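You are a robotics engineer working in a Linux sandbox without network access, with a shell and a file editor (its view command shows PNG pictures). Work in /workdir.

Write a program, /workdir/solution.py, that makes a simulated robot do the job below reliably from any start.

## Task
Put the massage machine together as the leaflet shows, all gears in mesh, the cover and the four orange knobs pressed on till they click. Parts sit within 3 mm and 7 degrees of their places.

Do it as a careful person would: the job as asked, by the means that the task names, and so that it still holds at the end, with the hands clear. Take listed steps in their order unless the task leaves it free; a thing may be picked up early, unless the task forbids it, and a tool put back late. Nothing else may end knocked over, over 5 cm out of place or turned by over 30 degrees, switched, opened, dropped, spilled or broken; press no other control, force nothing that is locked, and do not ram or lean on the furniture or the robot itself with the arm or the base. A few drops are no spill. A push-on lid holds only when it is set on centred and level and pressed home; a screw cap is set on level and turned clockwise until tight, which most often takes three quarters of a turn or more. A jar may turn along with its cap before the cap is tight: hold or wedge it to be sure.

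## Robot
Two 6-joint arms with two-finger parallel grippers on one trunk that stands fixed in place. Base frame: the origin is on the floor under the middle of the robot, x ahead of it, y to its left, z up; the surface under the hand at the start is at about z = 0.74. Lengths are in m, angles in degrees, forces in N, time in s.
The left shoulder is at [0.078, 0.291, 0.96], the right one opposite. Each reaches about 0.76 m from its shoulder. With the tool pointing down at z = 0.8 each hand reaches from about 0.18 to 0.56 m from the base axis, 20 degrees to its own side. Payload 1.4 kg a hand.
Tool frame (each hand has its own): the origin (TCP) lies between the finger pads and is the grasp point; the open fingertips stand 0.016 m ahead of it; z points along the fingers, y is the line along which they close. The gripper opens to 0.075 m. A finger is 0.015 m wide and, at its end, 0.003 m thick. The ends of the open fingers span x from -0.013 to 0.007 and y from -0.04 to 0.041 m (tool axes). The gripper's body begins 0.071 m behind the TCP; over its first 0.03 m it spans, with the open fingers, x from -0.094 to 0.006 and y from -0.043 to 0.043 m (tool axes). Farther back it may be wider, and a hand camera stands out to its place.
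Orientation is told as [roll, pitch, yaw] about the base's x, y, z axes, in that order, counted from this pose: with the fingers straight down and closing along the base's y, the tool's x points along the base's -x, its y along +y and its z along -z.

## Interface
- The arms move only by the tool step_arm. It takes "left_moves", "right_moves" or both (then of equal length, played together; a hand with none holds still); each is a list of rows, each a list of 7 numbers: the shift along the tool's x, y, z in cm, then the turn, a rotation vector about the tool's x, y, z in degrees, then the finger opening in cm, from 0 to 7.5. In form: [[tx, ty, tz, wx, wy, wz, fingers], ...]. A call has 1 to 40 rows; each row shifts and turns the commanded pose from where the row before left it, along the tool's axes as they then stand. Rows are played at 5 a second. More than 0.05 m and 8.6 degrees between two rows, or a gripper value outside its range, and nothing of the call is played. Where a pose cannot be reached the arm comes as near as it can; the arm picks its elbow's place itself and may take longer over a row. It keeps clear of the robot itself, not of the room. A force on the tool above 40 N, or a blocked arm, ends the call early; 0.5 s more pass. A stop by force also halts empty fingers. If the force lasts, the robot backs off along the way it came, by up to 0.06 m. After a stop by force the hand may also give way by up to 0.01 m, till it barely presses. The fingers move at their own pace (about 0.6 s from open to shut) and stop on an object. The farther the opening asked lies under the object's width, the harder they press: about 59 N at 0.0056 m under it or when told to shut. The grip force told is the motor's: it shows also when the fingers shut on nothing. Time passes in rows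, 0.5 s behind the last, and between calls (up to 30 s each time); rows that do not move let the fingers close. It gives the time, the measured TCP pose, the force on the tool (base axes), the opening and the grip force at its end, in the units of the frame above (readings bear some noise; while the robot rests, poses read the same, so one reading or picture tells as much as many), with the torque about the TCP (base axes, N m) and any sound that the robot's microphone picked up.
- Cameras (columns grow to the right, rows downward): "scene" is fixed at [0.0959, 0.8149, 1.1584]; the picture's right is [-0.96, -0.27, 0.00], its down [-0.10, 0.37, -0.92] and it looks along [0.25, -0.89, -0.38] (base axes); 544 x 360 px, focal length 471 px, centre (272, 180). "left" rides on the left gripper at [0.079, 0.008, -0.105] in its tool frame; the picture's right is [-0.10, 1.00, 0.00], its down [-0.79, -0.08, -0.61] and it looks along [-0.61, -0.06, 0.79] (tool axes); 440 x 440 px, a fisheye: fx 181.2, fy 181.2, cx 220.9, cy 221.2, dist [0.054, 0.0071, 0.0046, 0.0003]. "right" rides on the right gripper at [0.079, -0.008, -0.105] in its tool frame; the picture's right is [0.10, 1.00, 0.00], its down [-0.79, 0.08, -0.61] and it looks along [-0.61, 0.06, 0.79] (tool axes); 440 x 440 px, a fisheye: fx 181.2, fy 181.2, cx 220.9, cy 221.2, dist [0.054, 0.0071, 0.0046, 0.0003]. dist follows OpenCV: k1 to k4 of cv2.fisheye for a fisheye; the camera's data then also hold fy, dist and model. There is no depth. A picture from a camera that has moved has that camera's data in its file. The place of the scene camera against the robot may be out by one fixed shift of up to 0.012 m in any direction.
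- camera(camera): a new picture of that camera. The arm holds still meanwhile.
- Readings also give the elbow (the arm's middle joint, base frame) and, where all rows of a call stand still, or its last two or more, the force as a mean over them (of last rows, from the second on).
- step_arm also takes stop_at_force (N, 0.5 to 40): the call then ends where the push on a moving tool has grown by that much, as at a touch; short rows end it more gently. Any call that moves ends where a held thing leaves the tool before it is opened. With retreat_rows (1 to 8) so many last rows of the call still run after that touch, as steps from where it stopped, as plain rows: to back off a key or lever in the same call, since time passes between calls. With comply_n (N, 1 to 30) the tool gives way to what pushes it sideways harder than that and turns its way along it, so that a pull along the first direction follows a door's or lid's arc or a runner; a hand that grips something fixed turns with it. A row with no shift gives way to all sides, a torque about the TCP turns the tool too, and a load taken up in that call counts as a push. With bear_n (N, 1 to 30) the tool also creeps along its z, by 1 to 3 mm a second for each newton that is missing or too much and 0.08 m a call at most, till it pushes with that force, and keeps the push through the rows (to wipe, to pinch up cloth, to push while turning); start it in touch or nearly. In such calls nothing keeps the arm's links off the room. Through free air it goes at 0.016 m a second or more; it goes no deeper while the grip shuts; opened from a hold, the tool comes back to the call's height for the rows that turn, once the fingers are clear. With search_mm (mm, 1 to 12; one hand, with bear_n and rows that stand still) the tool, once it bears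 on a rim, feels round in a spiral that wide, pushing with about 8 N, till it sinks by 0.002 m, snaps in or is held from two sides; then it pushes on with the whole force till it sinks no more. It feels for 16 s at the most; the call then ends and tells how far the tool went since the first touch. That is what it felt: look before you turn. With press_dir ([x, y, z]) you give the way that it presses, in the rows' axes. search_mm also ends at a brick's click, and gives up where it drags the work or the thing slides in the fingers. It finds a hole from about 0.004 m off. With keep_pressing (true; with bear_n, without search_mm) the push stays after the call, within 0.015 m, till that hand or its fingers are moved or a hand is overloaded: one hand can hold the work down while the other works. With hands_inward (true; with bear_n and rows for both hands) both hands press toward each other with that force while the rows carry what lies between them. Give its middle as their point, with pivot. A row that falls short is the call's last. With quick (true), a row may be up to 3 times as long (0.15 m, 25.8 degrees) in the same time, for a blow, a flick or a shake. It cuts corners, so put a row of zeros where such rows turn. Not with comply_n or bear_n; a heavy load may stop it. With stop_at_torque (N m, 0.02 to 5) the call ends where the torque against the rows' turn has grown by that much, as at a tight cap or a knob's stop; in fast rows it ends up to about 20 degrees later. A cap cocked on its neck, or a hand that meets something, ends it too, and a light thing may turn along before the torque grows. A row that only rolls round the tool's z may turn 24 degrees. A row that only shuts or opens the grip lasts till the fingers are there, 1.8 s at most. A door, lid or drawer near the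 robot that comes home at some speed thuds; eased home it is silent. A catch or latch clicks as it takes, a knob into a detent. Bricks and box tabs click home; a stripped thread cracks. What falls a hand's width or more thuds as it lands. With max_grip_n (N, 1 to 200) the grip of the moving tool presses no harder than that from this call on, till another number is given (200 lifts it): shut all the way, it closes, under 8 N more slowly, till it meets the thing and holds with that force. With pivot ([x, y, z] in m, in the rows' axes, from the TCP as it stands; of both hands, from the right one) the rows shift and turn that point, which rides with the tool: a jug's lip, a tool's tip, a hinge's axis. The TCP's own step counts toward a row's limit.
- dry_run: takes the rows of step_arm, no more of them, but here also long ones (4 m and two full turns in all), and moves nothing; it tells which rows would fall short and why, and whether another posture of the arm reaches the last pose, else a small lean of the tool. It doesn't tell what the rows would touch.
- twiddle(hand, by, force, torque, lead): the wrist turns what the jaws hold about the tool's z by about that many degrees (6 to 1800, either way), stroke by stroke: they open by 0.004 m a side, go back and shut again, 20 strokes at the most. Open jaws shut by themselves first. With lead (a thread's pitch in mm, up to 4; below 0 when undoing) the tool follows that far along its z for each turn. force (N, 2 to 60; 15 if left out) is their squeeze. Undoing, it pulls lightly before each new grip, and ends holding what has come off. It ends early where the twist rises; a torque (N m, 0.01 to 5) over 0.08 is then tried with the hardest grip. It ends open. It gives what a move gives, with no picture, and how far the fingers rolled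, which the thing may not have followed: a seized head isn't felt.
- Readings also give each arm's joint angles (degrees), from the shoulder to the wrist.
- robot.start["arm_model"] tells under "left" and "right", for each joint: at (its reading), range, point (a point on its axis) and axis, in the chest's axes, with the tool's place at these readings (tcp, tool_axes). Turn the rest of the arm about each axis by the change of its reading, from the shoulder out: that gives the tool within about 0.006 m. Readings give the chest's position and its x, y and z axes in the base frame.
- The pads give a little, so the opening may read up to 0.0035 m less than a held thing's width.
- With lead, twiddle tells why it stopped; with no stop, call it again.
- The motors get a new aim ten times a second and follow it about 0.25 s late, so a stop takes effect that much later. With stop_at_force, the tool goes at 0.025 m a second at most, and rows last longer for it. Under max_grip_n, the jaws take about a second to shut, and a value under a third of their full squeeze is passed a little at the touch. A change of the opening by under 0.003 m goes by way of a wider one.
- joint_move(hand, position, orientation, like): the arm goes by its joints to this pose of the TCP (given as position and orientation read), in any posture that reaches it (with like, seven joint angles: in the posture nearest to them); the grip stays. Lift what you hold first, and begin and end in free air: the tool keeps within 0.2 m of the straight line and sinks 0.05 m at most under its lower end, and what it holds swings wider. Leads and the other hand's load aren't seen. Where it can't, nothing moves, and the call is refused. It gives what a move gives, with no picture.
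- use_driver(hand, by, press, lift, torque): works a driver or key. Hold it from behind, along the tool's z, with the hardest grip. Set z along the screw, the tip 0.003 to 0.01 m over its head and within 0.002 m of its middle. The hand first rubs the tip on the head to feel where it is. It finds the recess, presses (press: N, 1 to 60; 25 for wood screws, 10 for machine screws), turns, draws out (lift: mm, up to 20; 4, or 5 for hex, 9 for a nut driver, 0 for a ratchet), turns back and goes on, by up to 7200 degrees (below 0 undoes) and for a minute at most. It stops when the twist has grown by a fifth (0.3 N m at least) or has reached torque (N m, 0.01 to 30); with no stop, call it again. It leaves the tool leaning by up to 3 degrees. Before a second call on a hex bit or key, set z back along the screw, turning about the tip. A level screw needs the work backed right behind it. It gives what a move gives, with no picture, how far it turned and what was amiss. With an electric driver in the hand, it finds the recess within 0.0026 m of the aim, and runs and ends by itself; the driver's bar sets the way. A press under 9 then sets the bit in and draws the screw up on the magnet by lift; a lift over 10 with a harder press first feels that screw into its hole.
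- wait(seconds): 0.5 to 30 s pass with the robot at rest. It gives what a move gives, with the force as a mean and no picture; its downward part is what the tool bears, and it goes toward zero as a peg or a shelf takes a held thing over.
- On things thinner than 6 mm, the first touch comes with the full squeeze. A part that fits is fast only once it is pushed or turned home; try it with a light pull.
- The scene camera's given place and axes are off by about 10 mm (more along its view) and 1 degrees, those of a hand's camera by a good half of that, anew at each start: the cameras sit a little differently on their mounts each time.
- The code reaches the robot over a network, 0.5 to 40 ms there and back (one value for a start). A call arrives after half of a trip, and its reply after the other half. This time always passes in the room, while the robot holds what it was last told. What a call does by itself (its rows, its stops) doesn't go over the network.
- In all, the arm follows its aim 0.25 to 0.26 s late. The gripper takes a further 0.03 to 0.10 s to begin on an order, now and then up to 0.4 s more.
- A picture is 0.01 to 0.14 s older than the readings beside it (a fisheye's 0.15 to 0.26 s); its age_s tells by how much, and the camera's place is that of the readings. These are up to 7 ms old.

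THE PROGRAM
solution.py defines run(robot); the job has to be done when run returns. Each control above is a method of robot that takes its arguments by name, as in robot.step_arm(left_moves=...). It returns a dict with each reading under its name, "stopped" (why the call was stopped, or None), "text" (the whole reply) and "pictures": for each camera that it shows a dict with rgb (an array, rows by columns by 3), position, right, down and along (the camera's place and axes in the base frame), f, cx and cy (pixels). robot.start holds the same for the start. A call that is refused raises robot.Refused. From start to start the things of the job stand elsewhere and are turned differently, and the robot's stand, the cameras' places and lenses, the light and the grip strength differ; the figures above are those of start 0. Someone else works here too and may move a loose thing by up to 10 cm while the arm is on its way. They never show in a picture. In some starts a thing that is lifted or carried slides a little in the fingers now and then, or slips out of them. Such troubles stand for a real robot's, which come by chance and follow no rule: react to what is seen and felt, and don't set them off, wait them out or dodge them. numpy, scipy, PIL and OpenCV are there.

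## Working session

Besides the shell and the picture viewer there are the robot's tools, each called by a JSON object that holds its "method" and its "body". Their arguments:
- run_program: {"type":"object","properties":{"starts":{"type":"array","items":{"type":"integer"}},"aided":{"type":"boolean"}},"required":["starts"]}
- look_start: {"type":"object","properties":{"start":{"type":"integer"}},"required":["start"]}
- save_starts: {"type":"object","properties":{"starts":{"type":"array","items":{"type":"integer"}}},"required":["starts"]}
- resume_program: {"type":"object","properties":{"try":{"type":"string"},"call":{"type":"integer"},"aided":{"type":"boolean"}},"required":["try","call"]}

Start 0 reads:
time: 0.0
left_position: [0.3011, 0.1499, 0.9638]
left_orientation: [0.3, -0.8, 0.0]
left_wrist_force: [1.3, 0.9, 0.0]
left_torque: [0.01, -0.04, 0.02]
left_grip_width: 0.0749
left_finger_force: 0.1
left_joint angles: [28.1, 10.5, 0.0, 96.6, 72.3, 90.7, 28.1]
left_elbow: [0.12, 0.268, 1.2199]
right_position: [0.3229, -0.0893, 0.9643]
right_orientation: [0.8, -0.7, 0.4]
right_wrist_force: [0.6, 0.3, -1.0]
right_torque: [0.01, -0.01, 0.02]
right_grip_width: 0.0749
right_finger_force: 0.1
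right_joint angles: [34.4, 21.3, 0.0, 82.7, 75.1, 89.8, 34.1]
right_elbow: [0.1558, -0.235, 1.2061]
chest position: [0.0001, 0.0001, 0.9601]
chest axes: [[1.0, 0.0004, 0.0], [-0.0004, 1.0, 0.0], [0.0, 0.0, 1.0]]
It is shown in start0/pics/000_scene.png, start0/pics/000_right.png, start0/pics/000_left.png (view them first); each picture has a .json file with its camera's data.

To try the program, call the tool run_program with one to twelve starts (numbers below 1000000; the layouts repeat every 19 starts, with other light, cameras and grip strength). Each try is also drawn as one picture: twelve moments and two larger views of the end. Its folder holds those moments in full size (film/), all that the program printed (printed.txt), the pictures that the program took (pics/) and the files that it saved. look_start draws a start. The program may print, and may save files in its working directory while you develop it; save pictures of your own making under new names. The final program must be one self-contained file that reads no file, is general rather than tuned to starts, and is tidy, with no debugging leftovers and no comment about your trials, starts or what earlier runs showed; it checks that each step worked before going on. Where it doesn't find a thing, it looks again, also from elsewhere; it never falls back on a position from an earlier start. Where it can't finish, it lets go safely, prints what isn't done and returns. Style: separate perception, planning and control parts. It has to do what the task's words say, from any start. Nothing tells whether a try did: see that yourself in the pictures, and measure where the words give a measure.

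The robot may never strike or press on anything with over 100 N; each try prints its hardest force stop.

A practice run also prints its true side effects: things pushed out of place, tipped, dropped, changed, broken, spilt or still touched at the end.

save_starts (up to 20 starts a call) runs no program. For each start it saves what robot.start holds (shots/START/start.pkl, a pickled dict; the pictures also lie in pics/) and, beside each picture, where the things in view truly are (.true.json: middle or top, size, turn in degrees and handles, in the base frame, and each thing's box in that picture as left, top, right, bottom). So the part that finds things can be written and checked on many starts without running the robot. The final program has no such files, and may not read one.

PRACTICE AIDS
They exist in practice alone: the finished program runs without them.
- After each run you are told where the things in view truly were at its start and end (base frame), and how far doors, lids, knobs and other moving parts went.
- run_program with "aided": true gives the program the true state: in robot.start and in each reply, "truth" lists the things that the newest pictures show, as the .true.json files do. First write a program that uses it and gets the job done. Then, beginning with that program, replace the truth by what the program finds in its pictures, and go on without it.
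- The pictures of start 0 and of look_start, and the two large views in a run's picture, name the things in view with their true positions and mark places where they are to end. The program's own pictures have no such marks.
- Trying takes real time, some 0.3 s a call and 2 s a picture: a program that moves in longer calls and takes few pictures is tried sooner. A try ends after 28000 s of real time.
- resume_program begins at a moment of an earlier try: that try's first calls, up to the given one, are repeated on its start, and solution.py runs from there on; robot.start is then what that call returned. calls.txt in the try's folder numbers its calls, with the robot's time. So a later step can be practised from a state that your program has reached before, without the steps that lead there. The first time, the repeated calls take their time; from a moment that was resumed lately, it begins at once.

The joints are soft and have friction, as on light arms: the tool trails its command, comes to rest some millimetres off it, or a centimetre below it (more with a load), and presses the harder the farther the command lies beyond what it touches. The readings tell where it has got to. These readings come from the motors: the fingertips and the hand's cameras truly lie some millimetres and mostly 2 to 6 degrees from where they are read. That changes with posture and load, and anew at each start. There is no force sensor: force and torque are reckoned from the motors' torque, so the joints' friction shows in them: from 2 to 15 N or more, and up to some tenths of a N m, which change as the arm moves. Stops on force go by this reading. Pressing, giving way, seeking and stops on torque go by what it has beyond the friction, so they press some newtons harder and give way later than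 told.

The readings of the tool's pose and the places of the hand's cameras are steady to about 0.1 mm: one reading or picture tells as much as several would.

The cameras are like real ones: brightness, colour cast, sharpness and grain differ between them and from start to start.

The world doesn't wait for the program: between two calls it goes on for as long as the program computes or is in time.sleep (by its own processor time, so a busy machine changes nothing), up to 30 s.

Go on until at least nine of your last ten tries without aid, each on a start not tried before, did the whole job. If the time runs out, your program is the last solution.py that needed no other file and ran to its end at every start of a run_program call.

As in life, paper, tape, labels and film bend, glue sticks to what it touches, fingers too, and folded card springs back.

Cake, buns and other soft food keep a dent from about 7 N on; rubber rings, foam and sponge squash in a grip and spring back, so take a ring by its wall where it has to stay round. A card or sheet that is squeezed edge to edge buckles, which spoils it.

```bash
cd /workdir; ls -laR . | head -50; for f in start0/pics/*.json; do echo $f; cat $f; echo; done; nproc; free -g; python3 -V; pip list 2>/dev/null
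```

```text
.:
total 16
drwxr-xr-x  4 agent agent 4096 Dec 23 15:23 .
drwxr-xr-x 22 root  root  4096 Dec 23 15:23 ..
drwxr-xr-x  2 agent agent 4096 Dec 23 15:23 pics
drwxr-xr-x  3 agent agent 4096 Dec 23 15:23 start0

./pics:
total 8
drwxr-xr-x 2 agent agent 4096 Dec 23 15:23 .
drwxr-xr-x 4 agent agent 4096 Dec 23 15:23 ..

./start0:
total 12
drwxr-xr-x 3 agent agent 4096 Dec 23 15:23 .
drwxr-xr-x 4 agent agent 4096 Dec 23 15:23 ..
drwxr-xr-x 2 agent agent 4096 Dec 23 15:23 pics

./start0/pics:
total 884
drwxr-xr-x 2 agent agent   4096 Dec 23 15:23 .
drwxr-xr-x 3 agent agent   4096 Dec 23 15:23 ..
-rw-r--r-- 1 agent agent    273 Jan  1  1970 000_left.json
-rw-r--r-- 1 agent agent 255436 Jan  1  1970 000_left.png
-rw-r--r-- 1 agent agent    272 Jan  1  1970 000_right.json
-rw-r--r-- 1 agent agent 283897 Jan  1  1970 000_right.png
-rw-r--r-- 1 agent agent    199 Jan  1  1970 000_scene.json
-rw-r--r-- 1 agent agent 338367 Jan  1  1970 000_scene.png
start0/pics/000_left.json
{"position": [0.2202, 0.1565, 1.0681], "right": [0.0977, 0.9952, 0.0066], "down": [0.7792, -0.0808, 0.6215], "along": [0.6191, -0.0556, -0.7833], "f": 181.2, "cx": 220.9, "cy": 221.2, "fy": 181.2, "dist": [0.054, 0.0071, 0.0046, 0.0003], "model": "fisheye", "age_s": 0.226}
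start0/pics/000_right.json
{"position": [0.2419, -0.0995, 1.0689], "right": [-0.1033, 0.9946, 0.0121], "down": [0.7802, 0.0735, 0.6212], "along": [0.617, 0.0735, -0.7836], "f": 181.2, "cx": 220.9, "cy": 221.2, "fy": 181.2, "dist": [0.054, 0.0071, 0.0046, 0.0003], "model": "fisheye", "age_s": 0.188}
start0/pics/000_scene.json
{"position": [0.0959, 0.8149, 1.1584], "right": [-0.9621, -0.2727, 0.0], "down": [-0.1038, 0.3662, -0.9247], "along": [0.2521, -0.8897, -0.3806], "f": 470.8, "cx": 272.0, "cy": 180.0, "age_s": 0.064}
2
               total        used        free      shared  buff/cache   available
Mem:               3           0           3           0           0           3
Swap:              0           0           0
Python 3.13.15
```

View /workdir/start0/pics/000_scene.png

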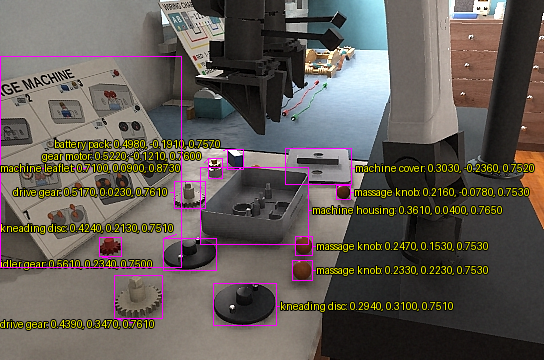

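View /workdir/start0/pics/000_right.png

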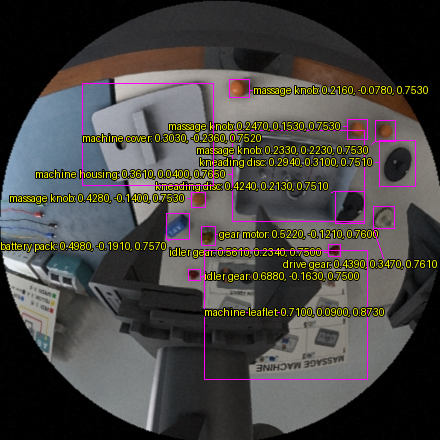

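View /workdir/start0/pics/000_left.png

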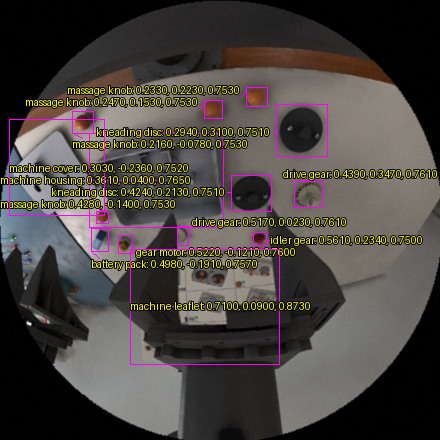

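{"method": "save_starts", "body": {"starts": [0,1,2,3,4,5,6,7,8,9,10,11,12,13,14,15,16,17,18]}}

```text
shots/0: start.pkl, pics/000_scene.true.json, pics/000_right.true.json, pics/000_left.true.json
shots/1: start.pkl, pics/000_scene.true.json, pics/000_right.true.json, pics/000_left.true.json
shots/2: start.pkl, pics/000_scene.true.json, pics/000_right.true.json, pics/000_left.true.json
shots/3: start.pkl, pics/000_scene.true.json, pics/000_right.true.json, pics/000_left.true.json
shots/4: start.pkl, pics/000_scene.true.json, pics/000_right.true.json, pics/000_left.true.json
shots/5: start.pkl, pics/000_scene.true.json, pics/000_right.true.json, pics/000_left.true.json
shots/6: start.pkl, pics/000_scene.true.json, pics/000_right.true.json, pics/000_left.true.json
shots/7: start.pkl, pics/000_scene.true.json, pics/000_right.true.json, pics/000_left.true.json
shots/8: start.pkl, pics/000_scene.true.json, pics/000_right.true.json, pics/000_left.true.json
shots/9: start.pkl, pics/000_scene.true.json, pics/000_right.true.json, pics/000_left.true.json
shots/10: start.pkl, pics/000_scene.true.json, pics/000_right.true.json, pics/000_left.true.json
shots/11: start.pkl, pics/000_scene.true.json, pics/000_right.true.json, pics/000_left.true.json
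shots/12: start.pkl, pics/000_scene.true.json, pics/000_right.true.json, pics/000_left.true.json
shots/13: start.pkl, pics/000_scene.true.json, pics/000_right.true.json, pics/000_left.true.json
shots/14: start.pkl, pics/000_scene.true.json, pics/000_right.true.json, pics/000_left.true.json
shots/15: start.pkl, pics/000_scene.true.json, pics/000_right.true.json, pics/000_left.true.json
shots/16: start.pkl, pics/000_scene.true.json, pics/000_right.true.json, pics/000_left.true.json
shots/17: start.pkl, pics/000_scene.true.json, pics/000_right.true.json, pics/000_left.true.json
shots/18: start.pkl, pics/000_scene.true.json, pics/000_right.true.json, pics/000_left.true.json
```

```bash
cd /workdir; ls -R shots/0; cat shots/0/pics/000_scene.true.json; echo; python3 -c "
import pickle,numpy as np
d=pickle.load(open('shots/0/start.pkl','rb'))
for k,v in d.items():
    if k=='pictures':
        for c,p in v.items(): print(c,{a:(b if a!='rgb' else b.shape) for a,b in p.items()})
    else: print(k,v)
import scipy,cv2,PIL; print(np.__version__,scipy.__version__,cv2.__version__,PIL.__version__)
"; python3 -c "import matplotlib; print(matplotlib.__version__)"; which gcc g++ cc
```

```text
shots/0:
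pics
start.pkl

shots/0/pics:
000_left.json
000_left.png
000_left.true.json
000_right.json
000_right.png
000_right.true.json
000_scene.json
000_scene.png
000_scene.true.json
{"time_s": 0.0, "things": [{"name": "machine housing", "centre": [0.361, 0.04, 0.765], "size": [0.22, 0.15, 0.05], "yaw": -90.0, "tilt": 0, "foot_top_z": [0.74, 0.79], "box": [200, 167, 308, 244]}, {"name": "gear motor", "centre": [0.522, -0.121, 0.76], "size": [0.032, 0.032, 0.04], "yaw": 42.0, "tilt": 0, "foot_top_z": [0.74, 0.78], "box": [208, 158, 222, 178]}, {"name": "battery pack", "centre": [0.498, -0.191, 0.757], "size": [0.052, 0.022, 0.034], "yaw": 132.0, "tilt": 0, "foot_top_z": [0.74, 0.774], "box": [227, 149, 243, 169]}, {"name": "idler gear", "centre": [0.561, 0.234, 0.75], "size": [0.034, 0.034, 0.021], "yaw": -72.0, "tilt": 0, "foot_top_z": [0.74, 0.761], "box": [99, 237, 121, 256]}, {"name": "drive gear", "centre": [0.439, 0.347, 0.761], "size": [0.064, 0.064, 0.042], "yaw": -103.0, "tilt": 0, "foot_top_z": [0.74, 0.782], "box": [114, 275, 162, 318]}, {"name": "kneading disc", "centre": [0.424, 0.213, 0.751], "size": [0.086, 0.086, 0.022], "yaw": -93.0, "tilt": 0, "foot_top_z": [0.74, 0.762], "box": [163, 238, 216, 270]}, {"name": "idler gear", "centre": [0.688, -0.163, 0.75], "size": [0.034, 0.034, 0.021], "yaw": -63.0, "tilt": 0, "foot_top_z": [0.74, 0.761]}, {"name": "drive gear", "centre": [0.517, 0.023, 0.761], "size": [0.064, 0.064, 0.042], "yaw": -70.0, "tilt": 0, "foot_top_z": [0.74, 0.782], "box": [174, 181, 205, 208]}, {"name": "kneading disc", "centre": [0.294, 0.31, 0.751], "size": [0.086, 0.086, 0.022], "yaw": 76.0, "tilt": 0, "foot_top_z": [0.74, 0.762], "box": [213, 283, 276, 325]}, {"name": "massage knob", "centre": [0.233, 0.223, 0.753], "size": [0.029, 0.029, 0.027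], "yaw": 96.0, "tilt": 0, "foot_top_z": [0.74, 0.767], "box": [292, 260, 312, 280]}, {"name": "massage knob", "centre": [0.247, 0.153, 0.753], "size": [0.029, 0.029, 0.027], "yaw": 87.0, "tilt": 0, "foot_top_z": [0.74, 0.767], "box": [295, 236, 312, 255]}, {"name": "massage knob", "centre": [0.216, -0.078, 0.753], "size": [0.029, 0.029, 0.027], "yaw": 108.0, "tilt": 0, "foot_top_z": [0.74, 0.767], "box": [336, 185, 350, 199]}, {"name": "massage knob", "centre": [0.428, -0.14, 0.753], "size": [0.029, 0.029, 0.027], "yaw": 3.0, "tilt": 0, "foot_top_z": [0.74, 0.767]}, {"name": "machine cover", "centre": [0.303, -0.236, 0.752], "size": [0.22, 0.15, 0.025], "yaw": 100.0, "tilt": 0, "foot_top_z": [0.74, 0.765], "box": [285, 148, 351, 184]}, {"name": "machine leaflet", "centre": [0.71, 0.09, 0.873], "size": [0.42, 0.193, 0.265], "yaw": -92.0, "tilt": 0, "foot_top_z": [0.74, 1.005], "box": [0, 56, 181, 267]}]}
stopped None
text time: 0.0
left_position: [0.3011, 0.1499, 0.9638]
left_orientation: [0.3, -0.8, 0.0]
left_wrist_force: [1.3, 0.9, 0.0]
left_torque: [0.01, -0.04, 0.02]
left_grip_width: 0.0749
left_finger_force: 0.1
left_joint angles: [28.1, 10.5, 0.0, 96.6, 72.3, 90.7, 28.1]
left_elbow: [0.12, 0.268, 1.2199]
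right_position: [0.3229, -0.0893, 0.9643]
right_orientation: [0.8, -0.7, 0.4]
right_wrist_force: [0.6, 0.3, -1.0]
right_torque: [0.01, -0.01, 0.02]
right_grip_width: 0.0749
right_finger_force: 0.1
right_joint angles: [34.4, 21.3, 0.0, 82.7, 75.1, 89.8, 34.1]
right_elbow: [0.1558, -0.235, 1.2061]
chest position: [0.0001, 0.0001, 0.9601]
chest axes: [[1.0, 0.0004, 0.0], [-0.0004, 1.0, 0.0], [0.0, 0.0, 1.0]]
time 0.0
left_position [0.3011, 0.1499, 0.9638]
left_orientation [0.3, -0.8, 0.0]
left_wrist_force [1.3, 0.9, 0.0]
left_torque [0.01, -0.04, 0.02]
left_grip_width 0.0749
left_finger_force 0.1
left_joint angles [28.1, 10.5, 0.0, 96.6, 72.3, 90.7, 28.1]
left_elbow [0.12, 0.268, 1.2199]
right_position [0.3229, -0.0893, 0.9643]
right_orientation [0.8, -0.7, 0.4]
right_wrist_force [0.6, 0.3, -1.0]
right_torque [0.01, -0.01, 0.02]
right_grip_width 0.0749
right_finger_force 0.1
right_joint angles [34.4, 21.3, 0.0, 82.7, 75.1, 89.8, 34.1]
right_elbow [0.1558, -0.235, 1.2061]
chest position [0.0001, 0.0001, 0.9601]
chest axes [[1.0, 0.0004, 0.0], [-0.0004, 1.0, 0.0], [0.0, 0.0, 1.0]]
scene {'position': array([0.0959, 0.8149, 1.1584]), 'right': array([-0.9621, -0.2727,  0.    ]), 'down': array([-0.1038,  0.3662, -0.9247]), 'along': array([ 0.2521, -0.8897, -0.3806]), 'f': 470.8, 'cx': 272.0, 'cy': 180.0, 'age_s': 0.064, 'rgb': (360, 544, 3)}
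right {'position': array([ 0.2419, -0.0995,  1.0689]), 'right': array([-0.1033,  0.9946,  0.0121]), 'down': array([0.7802, 0.0735, 0.6212]), 'along': array([ 0.617 ,  0.0735, -0.7836]), 'f': 181.2, 'cx': 220.9, 'cy': 221.2, 'fy': 181.2, 'dist': array([0.054 , 0.0071, 0.0046, 0.0003]), 'model': 'fisheye', 'age_s': 0.188, 'rgb': (440, 440, 3)}
left {'position': array([0.2202, 0.1565, 1.0681]), 'right': array([0.0977, 0.9952, 0.0066]), 'down': array([ 0.7792, -0.0808,  0.6215]), 'along': array([ 0.6191, -0.0556, -0.7833]), 'f': 181.2, 'cx': 220.9, 'cy': 221.2, 'fy': 181.2, 'dist': array([0.054 , 0.0071, 0.0046, 0.0003]), 'model': 'fisheye', 'age_s': 0.226, 'rgb': (440, 440, 3)}
arm_model {'left': {'at': [28.11, 10.52, 0.0, 96.59, 72.32, 90.68, 28.09], 'range': [[-148.0, 173.0], [-88.0, 118.0], [0.0, 0.0], [2.0, 175.0], [-88.0, 88.0], [2.0, 178.0], [-118.0, 118.0]], 'point': [[0.06, 0.3, -0.0409], [0.0776, 0.2906, 0.0], [0.0776, 0.2906, 0.0], [0.1202, 0.2678, 0.2596], [0.3423, 0.1492, 0.2448], [0.3778, 0.1303, 0.1712], [0.3434, 0.1491, 0.1355]], 'axis': [[0.0, 0.0, -1.0], [0.4712, 0.882, 0.0], [0.0, 0.0, 0.0], [0.4712, 0.882, 0.0], [0.4712, 0.882, 0.0], [0.882, -0.4711, 0.0098], [-0.0143, -0.0059, 0.9999]], 'slides': [False, False, False, False, False, False, False], 'tcp': [0.3013, 0.1499, 0.0039], 'tool_axes': [[-0.9999, 0.0003, -0.0143], [0.0003, 1.0, 0.0059], [0.0143, 0.0059, -0.9999]]}, 'right': {'at': [34.39, 21.25, 0.0, 82.67, 75.07, 89.77, 34.06], 'range': [[-148.0, 173.0], [-88.0, 118.0], [0.0, 0.0], [2.0, 175.0], [-88.0, 88.0], [2.0, 178.0], [-118.0, 118.0]], 'point': [[0.06, -0.3, -0.0409], [0.0765, -0.2887, 0.0], [0.0765, -0.2887, 0.0], [0.1555, -0.2346, 0.246], [0.3636, -0.0922, 0.2453], [0.3973, -0.0691, 0.172], [0.3651, -0.091, 0.1361]], 'axis': [[0.0, 0.0, 1.0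], [-0.5648, 0.8252, 0.0], [0.0, 0.0, 0.0], [-0.5648, 0.8252, 0.0], [-0.5648, 0.8252, 0.0], [-0.8251, -0.5648, -0.0176], [0.0122, 0.0133, -0.9998]], 'slides': [False, False, False, False, False, False, False], 'tcp': [0.3227, -0.0895, 0.0045], 'tool_axes': [[-0.9999, -0.0058, -0.0123], [-0.0059, 0.9999, 0.0132], [0.0122, 0.0133, -0.9998]]}}
2.3.5 1.16.1 4.12.0 12.3.0Traceback (most recent call last):
  File "<string>", line 1, in <module>
    import matplotlib; print(matplotlib.__version__)
    ^^^^^^^^^^^^^^^^^
ModuleNotFoundError: No module named 'matplotlib'
which: no gcc in (/usr/local/sbin:/usr/local/bin:/usr/sbin:/usr/bin:/sbin:/bin)
which: no g++ in (/usr/local/sbin:/usr/local/bin:/usr/sbin:/usr/bin:/sbin:/bin)
which: no cc in (/usr/local/sbin:/usr/local/bin:/usr/sbin:/usr/bin:/sbin:/bin)
```

```bash
cd /workdir; mkdir -p tmp; cat > tmp/l.py <<'E'
import json,glob,pickle
for s in range(19):
    th={}
    for c in ['scene','left','right']:
        d=json.load(open(f'shots/{s}/pics/000_{c}.true.json'))
        for t in d['things']:
            th[(t['name'],tuple(t['centre']))]=t
    st=pickle.load(open(f'shots/{s}/start.pkl','rb'))
    print('start',s,st['left_position'],st['right_position'],st['pictures']['scene']['position'],st['chest position'])
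    print('   '+'; '.join(f"{k[0].split()[-1] if 'gear' not in k[0] else k[0].replace(' gear','').replace('gear ','')} {k[1][0]:.3f},{k[1][1]:.3f},{t['yaw']:.0f}"+(f" z{t['foot_top_z'][0]} {t['size']}" if 'housing' in k[0] else '') +(' TILT' if t['tilt']>1 and 'leaf' not in k[0] else '') for k,t in sorted(th.items())))
E
python3 tmp/l.py
python3 -c "
from PIL import Image
for k,ss in enumerate([range(0,6),range(6,12),range(12,18)]):
    im=Image.new('RGB',(544*3,720))
    for i,s in enumerate(ss):
        im.paste(Image.open(f'shots/{s}/pics/000_scene.png'),(544*(i%3),360*(i//3)))
    im.save(f'tmp/sc{k}.png')
"
```

```text
start 0 [0.3011, 0.1499, 0.9638] [0.3229, -0.0893, 0.9643] [0.0959 0.8149 1.1584] [0.0001, 0.0001, 0.9601]
   pack 0.498,-0.191,132; drive 0.439,0.347,-103; drive 0.517,0.023,-70; motor 0.522,-0.121,42; idler 0.561,0.234,-72; idler 0.688,-0.163,-63; disc 0.294,0.310,76; disc 0.424,0.213,-93; cover 0.303,-0.236,100; housing 0.361,0.040,-90 z0.74 [0.22, 0.15, 0.05]; leaflet 0.710,0.090,-92; knob 0.216,-0.078,108; knob 0.233,0.223,96; knob 0.247,0.153,87; knob 0.428,-0.140,3
start 1 [0.3359, 0.2074, 0.9645] [0.2543, -0.0964, 1.0076] [ 0.2189 -0.8064  1.0926] [0.0, -0.0001, 0.9601]
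   pack 0.603,-0.156,-115; drive 0.587,-0.024,-91; drive 0.588,0.143,-94; motor 0.435,0.348,-136; idler 0.575,0.360,-84; idler 0.654,-0.265,-45; disc 0.405,0.221,-99; disc 0.519,0.254,-87; cover 0.432,-0.221,166; housing 0.455,0.020,-90 z0.74 [0.22, 0.15, 0.05]; knob 0.309,0.043,154; knob 0.324,0.098,-166; knob 0.331,-0.050,100; knob 0.581,0.073,4
start 2 [0.3487, 0.1862, 0.9637] [0.3166, -0.1043, 0.9644] [0.2385 0.7353 1.1512] [-0.0, -0.0001, 0.96]
   pack 0.586,-0.286,-75; drive 0.604,0.203,-63; drive 0.638,-0.111,67; motor 0.588,0.016,-130; idler 0.473,0.248,174; idler 0.656,-0.302,-56; disc 0.364,0.248,99; disc 0.488,0.125,-90; cover 0.423,-0.374,5; housing 0.464,-0.048,-90 z0.74 [0.22, 0.15, 0.05]; knob 0.328,0.031,-59; knob 0.331,-0.086,-91; knob 0.413,0.113,-169; knob 0.428,-0.243,-54
start 3 [0.2932, 0.169, 1.017] [0.2641, -0.064, 1.0007] [-0.0294 -0.258   2.0311] [-0.0001, -0.0, 0.9598]
   pack 0.544,-0.244,-5; drive 0.458,-0.144,-114; drive 0.463,0.127,-75; motor 0.435,0.051,-83; idler 0.445,-0.233,-77; idler 0.474,0.216,-73; disc 0.225,0.304,-17; disc 0.352,0.252,-90; cover 0.267,-0.185,4; housing 0.312,0.049,-88 z0.74 [0.22, 0.15, 0.05]; leaflet 0.642,0.023,-84; knob 0.179,0.140,106; knob 0.188,-0.021,20; knob 0.206,0.213,65; knob 0.537,0.279,-67
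start 4 [0.3293, 0.221, 0.9632] [0.3153, -0.1073, 0.9643] [0.0996 0.7908 1.1597] [-0.0, -0.0002, 0.9599]
   pack 0.632,-0.214,-175; drive 0.535,0.332,-59; drive 0.550,0.007,110; motor 0.568,-0.154,102; idler 0.410,0.362,154; idler 0.549,-0.100,-175; disc 0.330,0.215,-87; disc 0.445,0.218,-90; cover 0.384,-0.227,83; housing 0.409,0.040,-89 z0.74 [0.22, 0.15, 0.05]; leaflet 0.720,0.049,-93; knob 0.274,0.110,75; knob 0.282,0.036,95; knob 0.284,-0.049,77; knob 0.550,0.146,-13
start 5 [0.316, 0.24, 0.9637] [0.2678, -0.0603, 0.9635] [ 0.0684 -0.7596  1.27  ] [0.0001, -0.0003, 0.9602]
   pack 0.552,-0.145,-63; drive 0.457,-0.121,1; drive 0.490,0.115,-37; motor 0.556,0.249,15; idler 0.492,0.287,-76; idler 0.511,-0.235,-158; disc 0.264,0.220,-90; disc 0.395,0.309,100; cover 0.350,-0.289,-2; housing 0.345,0.038,-89 z0.74 [0.22, 0.15, 0.05]; knob 0.220,0.142,160; knob 0.231,0.079,-49; knob 0.262,0.302,-34; knob 0.382,0.213,-113
start 6 [0.3493, 0.1836, 0.9642] [0.2518, -0.1034, 1.0176] [ 0.1577 -0.823   1.1343] [-0.0, -0.0001, 0.9599]
   pack 0.647,-0.002,-110; drive 0.600,-0.080,-90; drive 0.631,0.133,-99; motor 0.584,0.042,-81; idler 0.548,0.138,16; idler 0.607,-0.247,-40; disc 0.378,0.179,-93; disc 0.530,0.233,8; cover 0.434,-0.290,-20; housing 0.461,-0.010,-90 z0.74 [0.22, 0.15, 0.05]; knob 0.324,-0.108,-160; knob 0.345,0.018,-24; knob 0.393,0.257,-176; knob 0.637,-0.186,-41
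start 7 [0.2968, 0.4078, 0.9609] [0.3239, -0.2269, 1.0092] [ 0.1614 -0.9879  1.122 ] [-0.0, 0.0, 0.96]
   pack 0.611,-0.067,3; drive 0.614,0.015,0; drive 0.719,-0.430,-105; motor 0.631,0.106,128; idler 0.492,0.171,-112; idler 0.595,-0.143,126; disc 0.372,0.089,-68; disc 0.488,0.025,-90; cover 0.474,-0.443,171; housing 0.453,-0.203,-88 z0.74 [0.22, 0.15, 0.05]; knob 0.313,-0.175,87; knob 0.320,-0.119,-129; knob 0.330,-0.002,56; knob 0.398,-0.015,37
start 8 [0.2666, 0.0483, 1.0069] [0.2351, -0.4933, 1.0054] [0.0212 0.7172 1.1557] [0.0001, 0.0, 0.9601]
   pack 0.503,-0.251,111; drive 0.458,0.115,-32; drive 0.466,-0.174,-91; motor 0.472,-0.017,-95; plug 0.409,-0.724,1 TILT; idler 0.443,0.209,-81; idler 0.506,-0.322,123; disc 0.227,0.135,-102; disc 0.338,0.125,-90; cover 0.348,-0.371,73; housing 0.311,-0.060,-90 z0.74 [0.22, 0.15, 0.05]; leaflet 0.639,0.045,-95; knob 0.190,-0.021,100; knob 0.210,-0.328,80; knob 0.238,0.240,-2; knob 0.281,-0.206,-147
start 9 [0.296, 0.4035, 0.9624] [0.2958, -0.2613, 1.023] [ 0.2746 -0.9138  1.1827] [-0.0, 0.0002, 0.9601]
   pack 0.694,-0.258,179; drive 0.653,0.149,-177; drive 0.662,-0.116,-20; motor 0.363,0.058,20; idler 0.446,0.069,137; idler 0.708,-0.386,59; disc 0.418,0.210,115; disc 0.657,0.010,-82; cover 0.511,-0.377,-14; housing 0.508,-0.111,-88 z0.74 [0.22, 0.15, 0.05]; knob 0.368,-0.076,85; knob 0.377,-0.140,106; knob 0.381,-0.205,81; knob 0.573,0.176,-153
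start 10 [0.3383, 0.2094, 0.9641] [0.303, -0.1415, 0.9646] [ 0.3242 -0.7929  1.2265] [0.0001, -0.0001, 0.96]
   pack 0.541,-0.241,-22; drive 0.591,0.273,75; drive 0.596,-0.086,-72; motor 0.553,0.002,-104; idler 0.434,0.274,170; idler 0.490,-0.171,59; disc 0.312,0.213,-172; disc 0.431,0.179,-94; cover 0.347,-0.296,174; housing 0.411,-0.010,-90 z0.74 [0.22, 0.15, 0.05]; knob 0.281,-0.118,74; knob 0.292,-0.043,85; knob 0.296,0.060,34; knob 0.593,0.197,128
start 11 [0.3145, 0.1095, 0.9644] [0.349, -0.1854, 0.9645] [-0.0144  1.0422  1.2623] [-0.0, 0.0, 0.9601]
   pack 0.723,-0.332,137; drive 0.615,0.108,-29; drive 0.635,-0.114,-78; motor 0.588,-0.023,-39; idler 0.590,0.192,-105; idler 0.619,-0.300,-91; disc 0.370,0.125,-90; disc 0.479,0.175,-101; cover 0.460,-0.278,9; housing 0.454,-0.046,-90 z0.74 [0.22, 0.15, 0.05]; knob 0.317,-0.058,122; knob 0.330,0.018,69; knob 0.335,-0.130,145; knob 0.372,0.201,88
start 12 [0.3021, 0.1414, 0.9644] [0.2603, -0.0841, 0.9922] [-0.0671 -0.6808  1.2084] [-0.0001, 0.0, 0.9602]
   pack 0.495,-0.130,-163; drive 0.488,0.292,-159; drive 0.644,-0.268,-59; motor 0.553,0.021,173; idler 0.491,-0.198,143; idler 0.550,0.106,120; disc 0.251,0.182,-92; disc 0.382,0.176,-95; cover 0.347,-0.289,92; housing 0.367,-0.024,-94 z0.74 [0.22, 0.15, 0.05]; leaflet 0.697,0.015,-91; knob 0.222,-0.021,101; knob 0.224,-0.178,31; knob 0.394,0.261,55; knob 0.525,0.171,-96
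start 13 [0.3206, 0.1047, 0.9656] [0.3376, -0.2036, 0.9638] [0.0395 0.7395 1.2621] [-0.0001, 0.0001, 0.96]
   pack 0.494,-0.338,-88; drive 0.508,-0.163,-35; drive 0.509,0.093,-95; motor 0.545,0.192,43; idler 0.498,-0.071,83; idler 0.595,-0.289,113; disc 0.257,0.177,-89; disc 0.420,0.329,179; cover 0.324,-0.217,-2; housing 0.361,-0.010,-90 z0.74 [0.22, 0.15, 0.05]; leaflet 0.697,0.056,-89; knob 0.226,-0.018,-35; knob 0.248,-0.086,96; knob 0.339,0.301,-147; knob 0.382,0.150,-13
start 14 [0.2998, 0.1475, 1.0199] [0.3232, -0.0936, 0.9647] [-0.0491  0.8868  1.1211] [0.0001, -0.0001, 0.96]
   pack 0.574,-0.128,83; drive 0.564,-0.019,174; drive 0.578,0.201,-91; motor 0.518,0.092,-108; idler 0.585,0.072,-58; idler 0.629,-0.219,-59; disc 0.407,0.439,173; disc 0.484,0.303,-178; cover 0.370,-0.147,-3; housing 0.405,0.078,-90 z0.74 [0.22, 0.15, 0.05]; knob 0.276,0.028,103; knob 0.277,0.204,-166; knob 0.280,0.113,117; knob 0.333,0.321,57
start 15 [0.3056, 0.1294, 0.9977] [0.2821, -0.1793, 1.0116] [0.0077 0.644  1.2006] [0.0001, 0.0, 0.9601]
   pack 0.580,-0.231,-159; drive 0.594,-0.141,-89; drive 0.636,0.246,-31; motor 0.591,-0.043,170; idler 0.519,0.119,52; idler 0.654,-0.216,161; disc 0.355,0.207,82; disc 0.485,0.243,-52; cover 0.415,-0.318,101; housing 0.461,-0.060,-90 z0.74 [0.22, 0.15, 0.05]; knob 0.320,0.095,-126; knob 0.329,-0.091,88; knob 0.339,0.000,105; knob 0.429,0.099,-145
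start 16 [0.299, 0.1476, 1.0245] [0.2852, -0.4303, 0.9967] [0.0934 0.8086 1.0602] [-0.0001, -0.0001, 0.9601]
   pack 0.541,-0.297,-73; plug 0.593,-0.626,1 TILT; drive 0.560,-0.045,42; drive 0.702,-0.226,-135; motor 0.536,0.139,176; plug 0.509,-0.624,1 TILT; idler 0.494,0.375,-165; idler 0.607,-0.179,37; disc 0.320,0.280,32; disc 0.441,0.261,-94; cover 0.384,-0.173,-2; housing 0.411,0.040,-90 z0.74 [0.22, 0.15, 0.05]; knob 0.276,0.076,-10; knob 0.285,0.006,101; knob 0.286,0.140,94; knob 0.290,-0.046,109
start 17 [0.3222, 0.1001, 0.9643] [0.2886, -0.1672, 1.0199] [ 0.3454 -1.2406  1.123 ] [-0.0001, -0.0001, 0.96]
   pack 0.638,-0.268,-31; drive 0.614,-0.108,-90; drive 0.620,-0.014,122; motor 0.614,0.069,-159; idler 0.550,0.148,29; idler 0.621,-0.399,-90; disc 0.380,0.092,163; disc 0.443,0.213,3; cover 0.440,-0.336,6; housing 0.468,-0.119,-89 z0.74 [0.22, 0.15, 0.05]; knob 0.325,-0.144,86; knob 0.328,-0.089,74; knob 0.341,-0.010,-43; knob 0.517,0.063,-44
start 18 [0.2854, 0.1761, 1.0139] [0.3214, -0.098, 0.9652] [ 0.0743 -0.8186  1.1879] [-0.0, 0.0, 0.9601]
   pack 0.489,-0.242,-84; drive 0.458,-0.114,-68; drive 0.460,0.139,100; motor 0.486,-0.006,-153; idler 0.467,0.267,-20; idler 0.477,-0.310,46; disc 0.221,0.312,76; disc 0.271,0.135,72; cover 0.298,-0.328,-5; housing 0.314,-0.068,93 z0.74 [0.22, 0.15, 0.05]; leaflet 0.652,-0.034,-87; knob 0.174,-0.057,94; knob 0.183,-0.191,-65; knob 0.369,0.113,171; knob 0.378,0.257,94
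```

View /workdir/tmp/sc0.png

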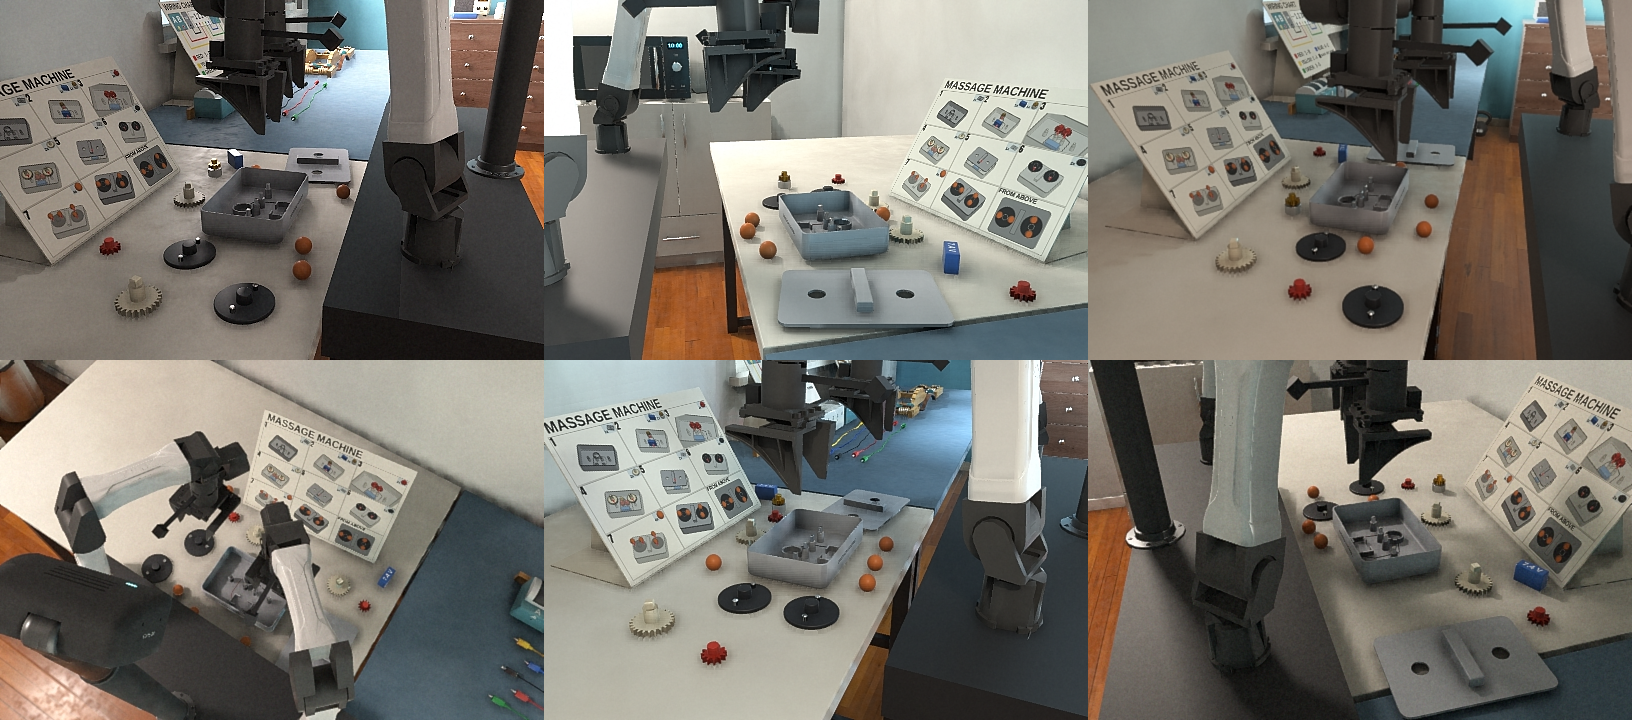

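```bash
cd /workdir; python3 -c "
from PIL import Image
im=Image.open('shots/1/pics/000_scene.png').resize((544*3,360*3),Image.LANCZOS); im.save('tmp/a.png')
"
```

```text
(no output)
```

View /workdir/tmp/a.png

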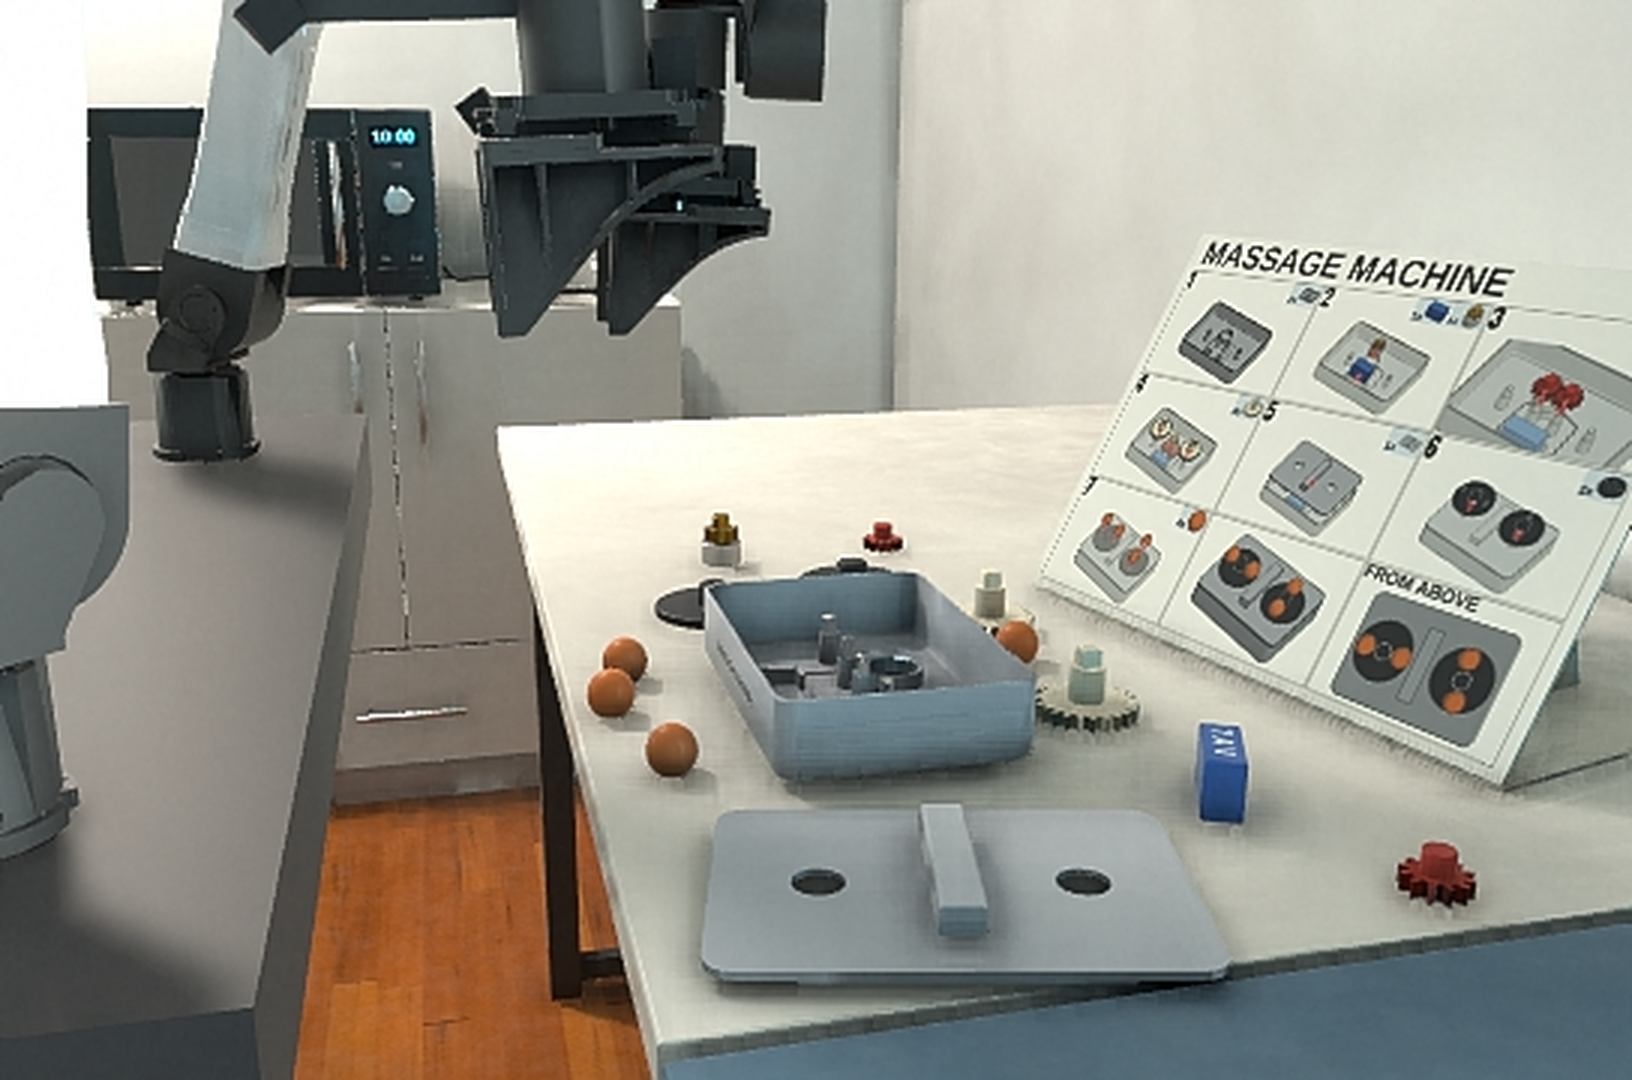

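View /workdir/tmp/sc1.png

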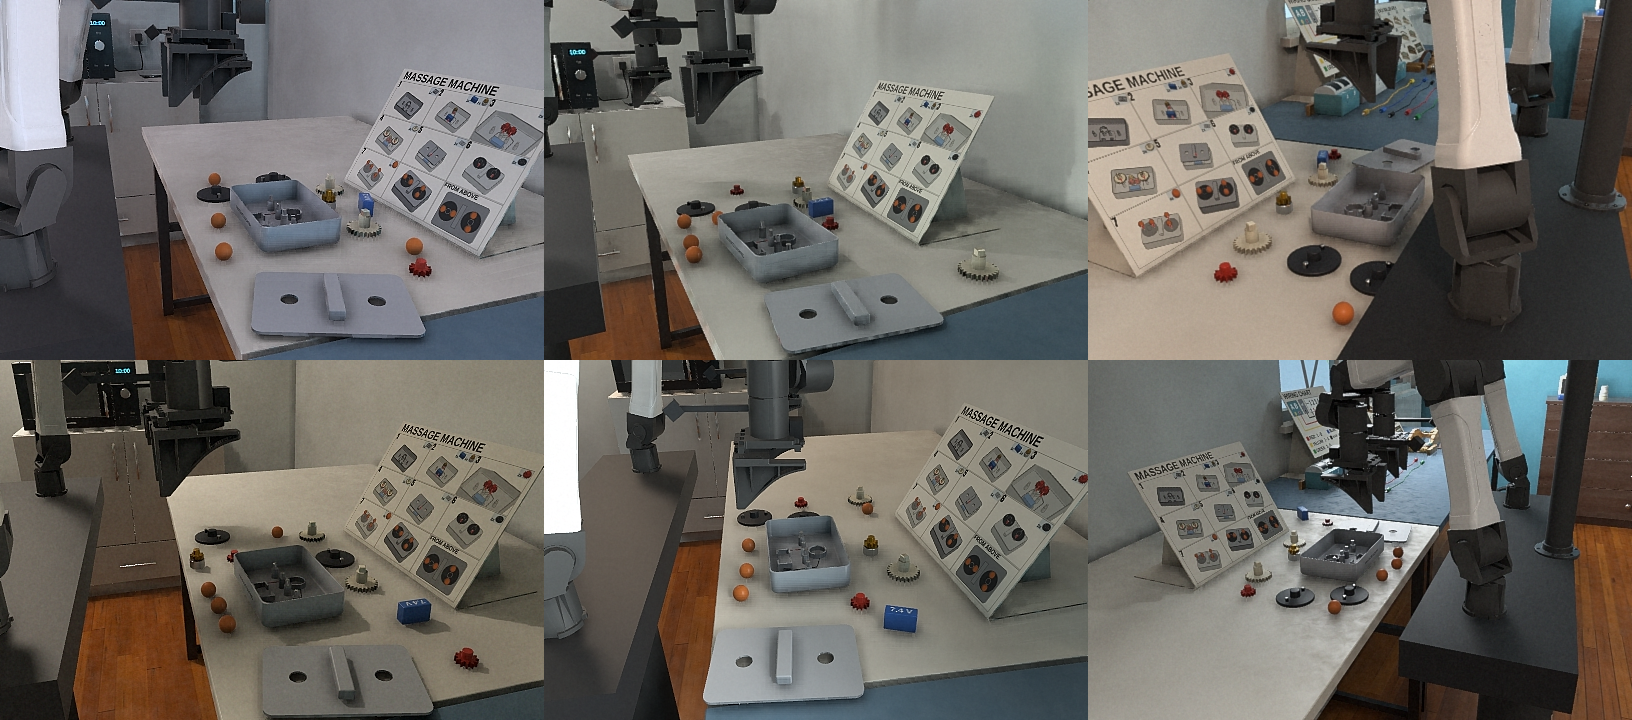

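View /workdir/tmp/sc2.png

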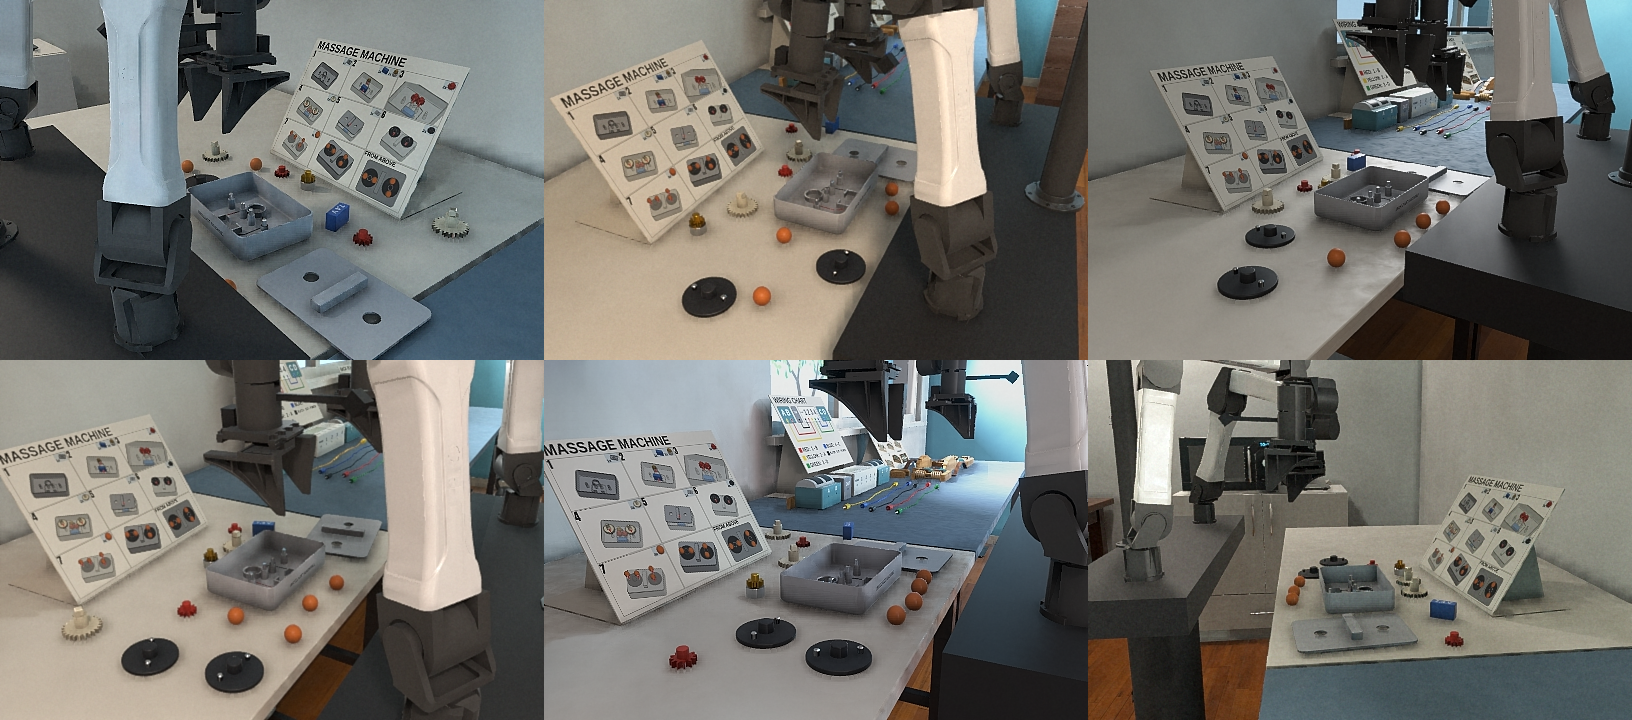

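{"method": "look_start", "body": {"start": 3}}

```text
time: 0.0
left_position: [0.2932, 0.169, 1.017]
left_orientation: [-0.2, -1.9, 0.0]
left_wrist_force: [0.2, -0.2, 0.2]
left_torque: [0.03, 0.01, 0.02]
left_grip_width: 0.0749
left_finger_force: 0.0
left_joint angles: [25.7, 6.4, 0.0, 89.1, 82.7, 90.7, 25.6]
left_elbow: [0.105, 0.279, 1.222]
right_position: [0.2641, -0.064, 1.0007]
right_orientation: [0.4, 0.0, 0.4]
right_wrist_force: [-0.4, -0.1, -1.2]
right_torque: [0.05, -0.01, 0.04]
right_grip_width: 0.0749
right_finger_force: 0.0
right_joint angles: [43.4, 15.6, 0.0, 82.1, 82.1, 89.7, 43.1]
right_elbow: [0.1261, -0.2369, 1.2142]
chest position: [-0.0001, -0.0, 0.9598]
chest axes: [[1.0, 0.0004, 0.0], [-0.0004, 1.0, 0.0], [0.0, 0.0, 1.0]]
pictures: runs/002_start3/pics/000_scene.png, runs/002_start3/pics/000_right.png, runs/002_start3/pics/000_left.png
```

```bash
cd /workdir; python3 -c "
from PIL import Image
im=Image.new('RGB',(544+880,440))
im.paste(Image.open('runs/002_start3/pics/000_scene.png'),(0,0))
im.paste(Image.open('runs/002_start3/pics/000_left.png'),(544,0))
im.paste(Image.open('runs/002_start3/pics/000_right.png'),(984,0))
im.save('tmp/a.png')
im=Image.new('RGB',(880*2,880))
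im.paste(Image.open('shots/0/pics/000_left.png').resize((880,880),Image.LANCZOS),(0,0))
im.paste(Image.open('shots/0/pics/000_right.png').resize((880,880),Image.LANCZOS),(880,0))
im.save('tmp/b.png')
"; ls -R runs
```

```text
runs:
002_start3

runs/002_start3:
pics

runs/002_start3/pics:
000_left.json
000_left.png
000_right.json
000_right.png
000_scene.json
000_scene.png
```

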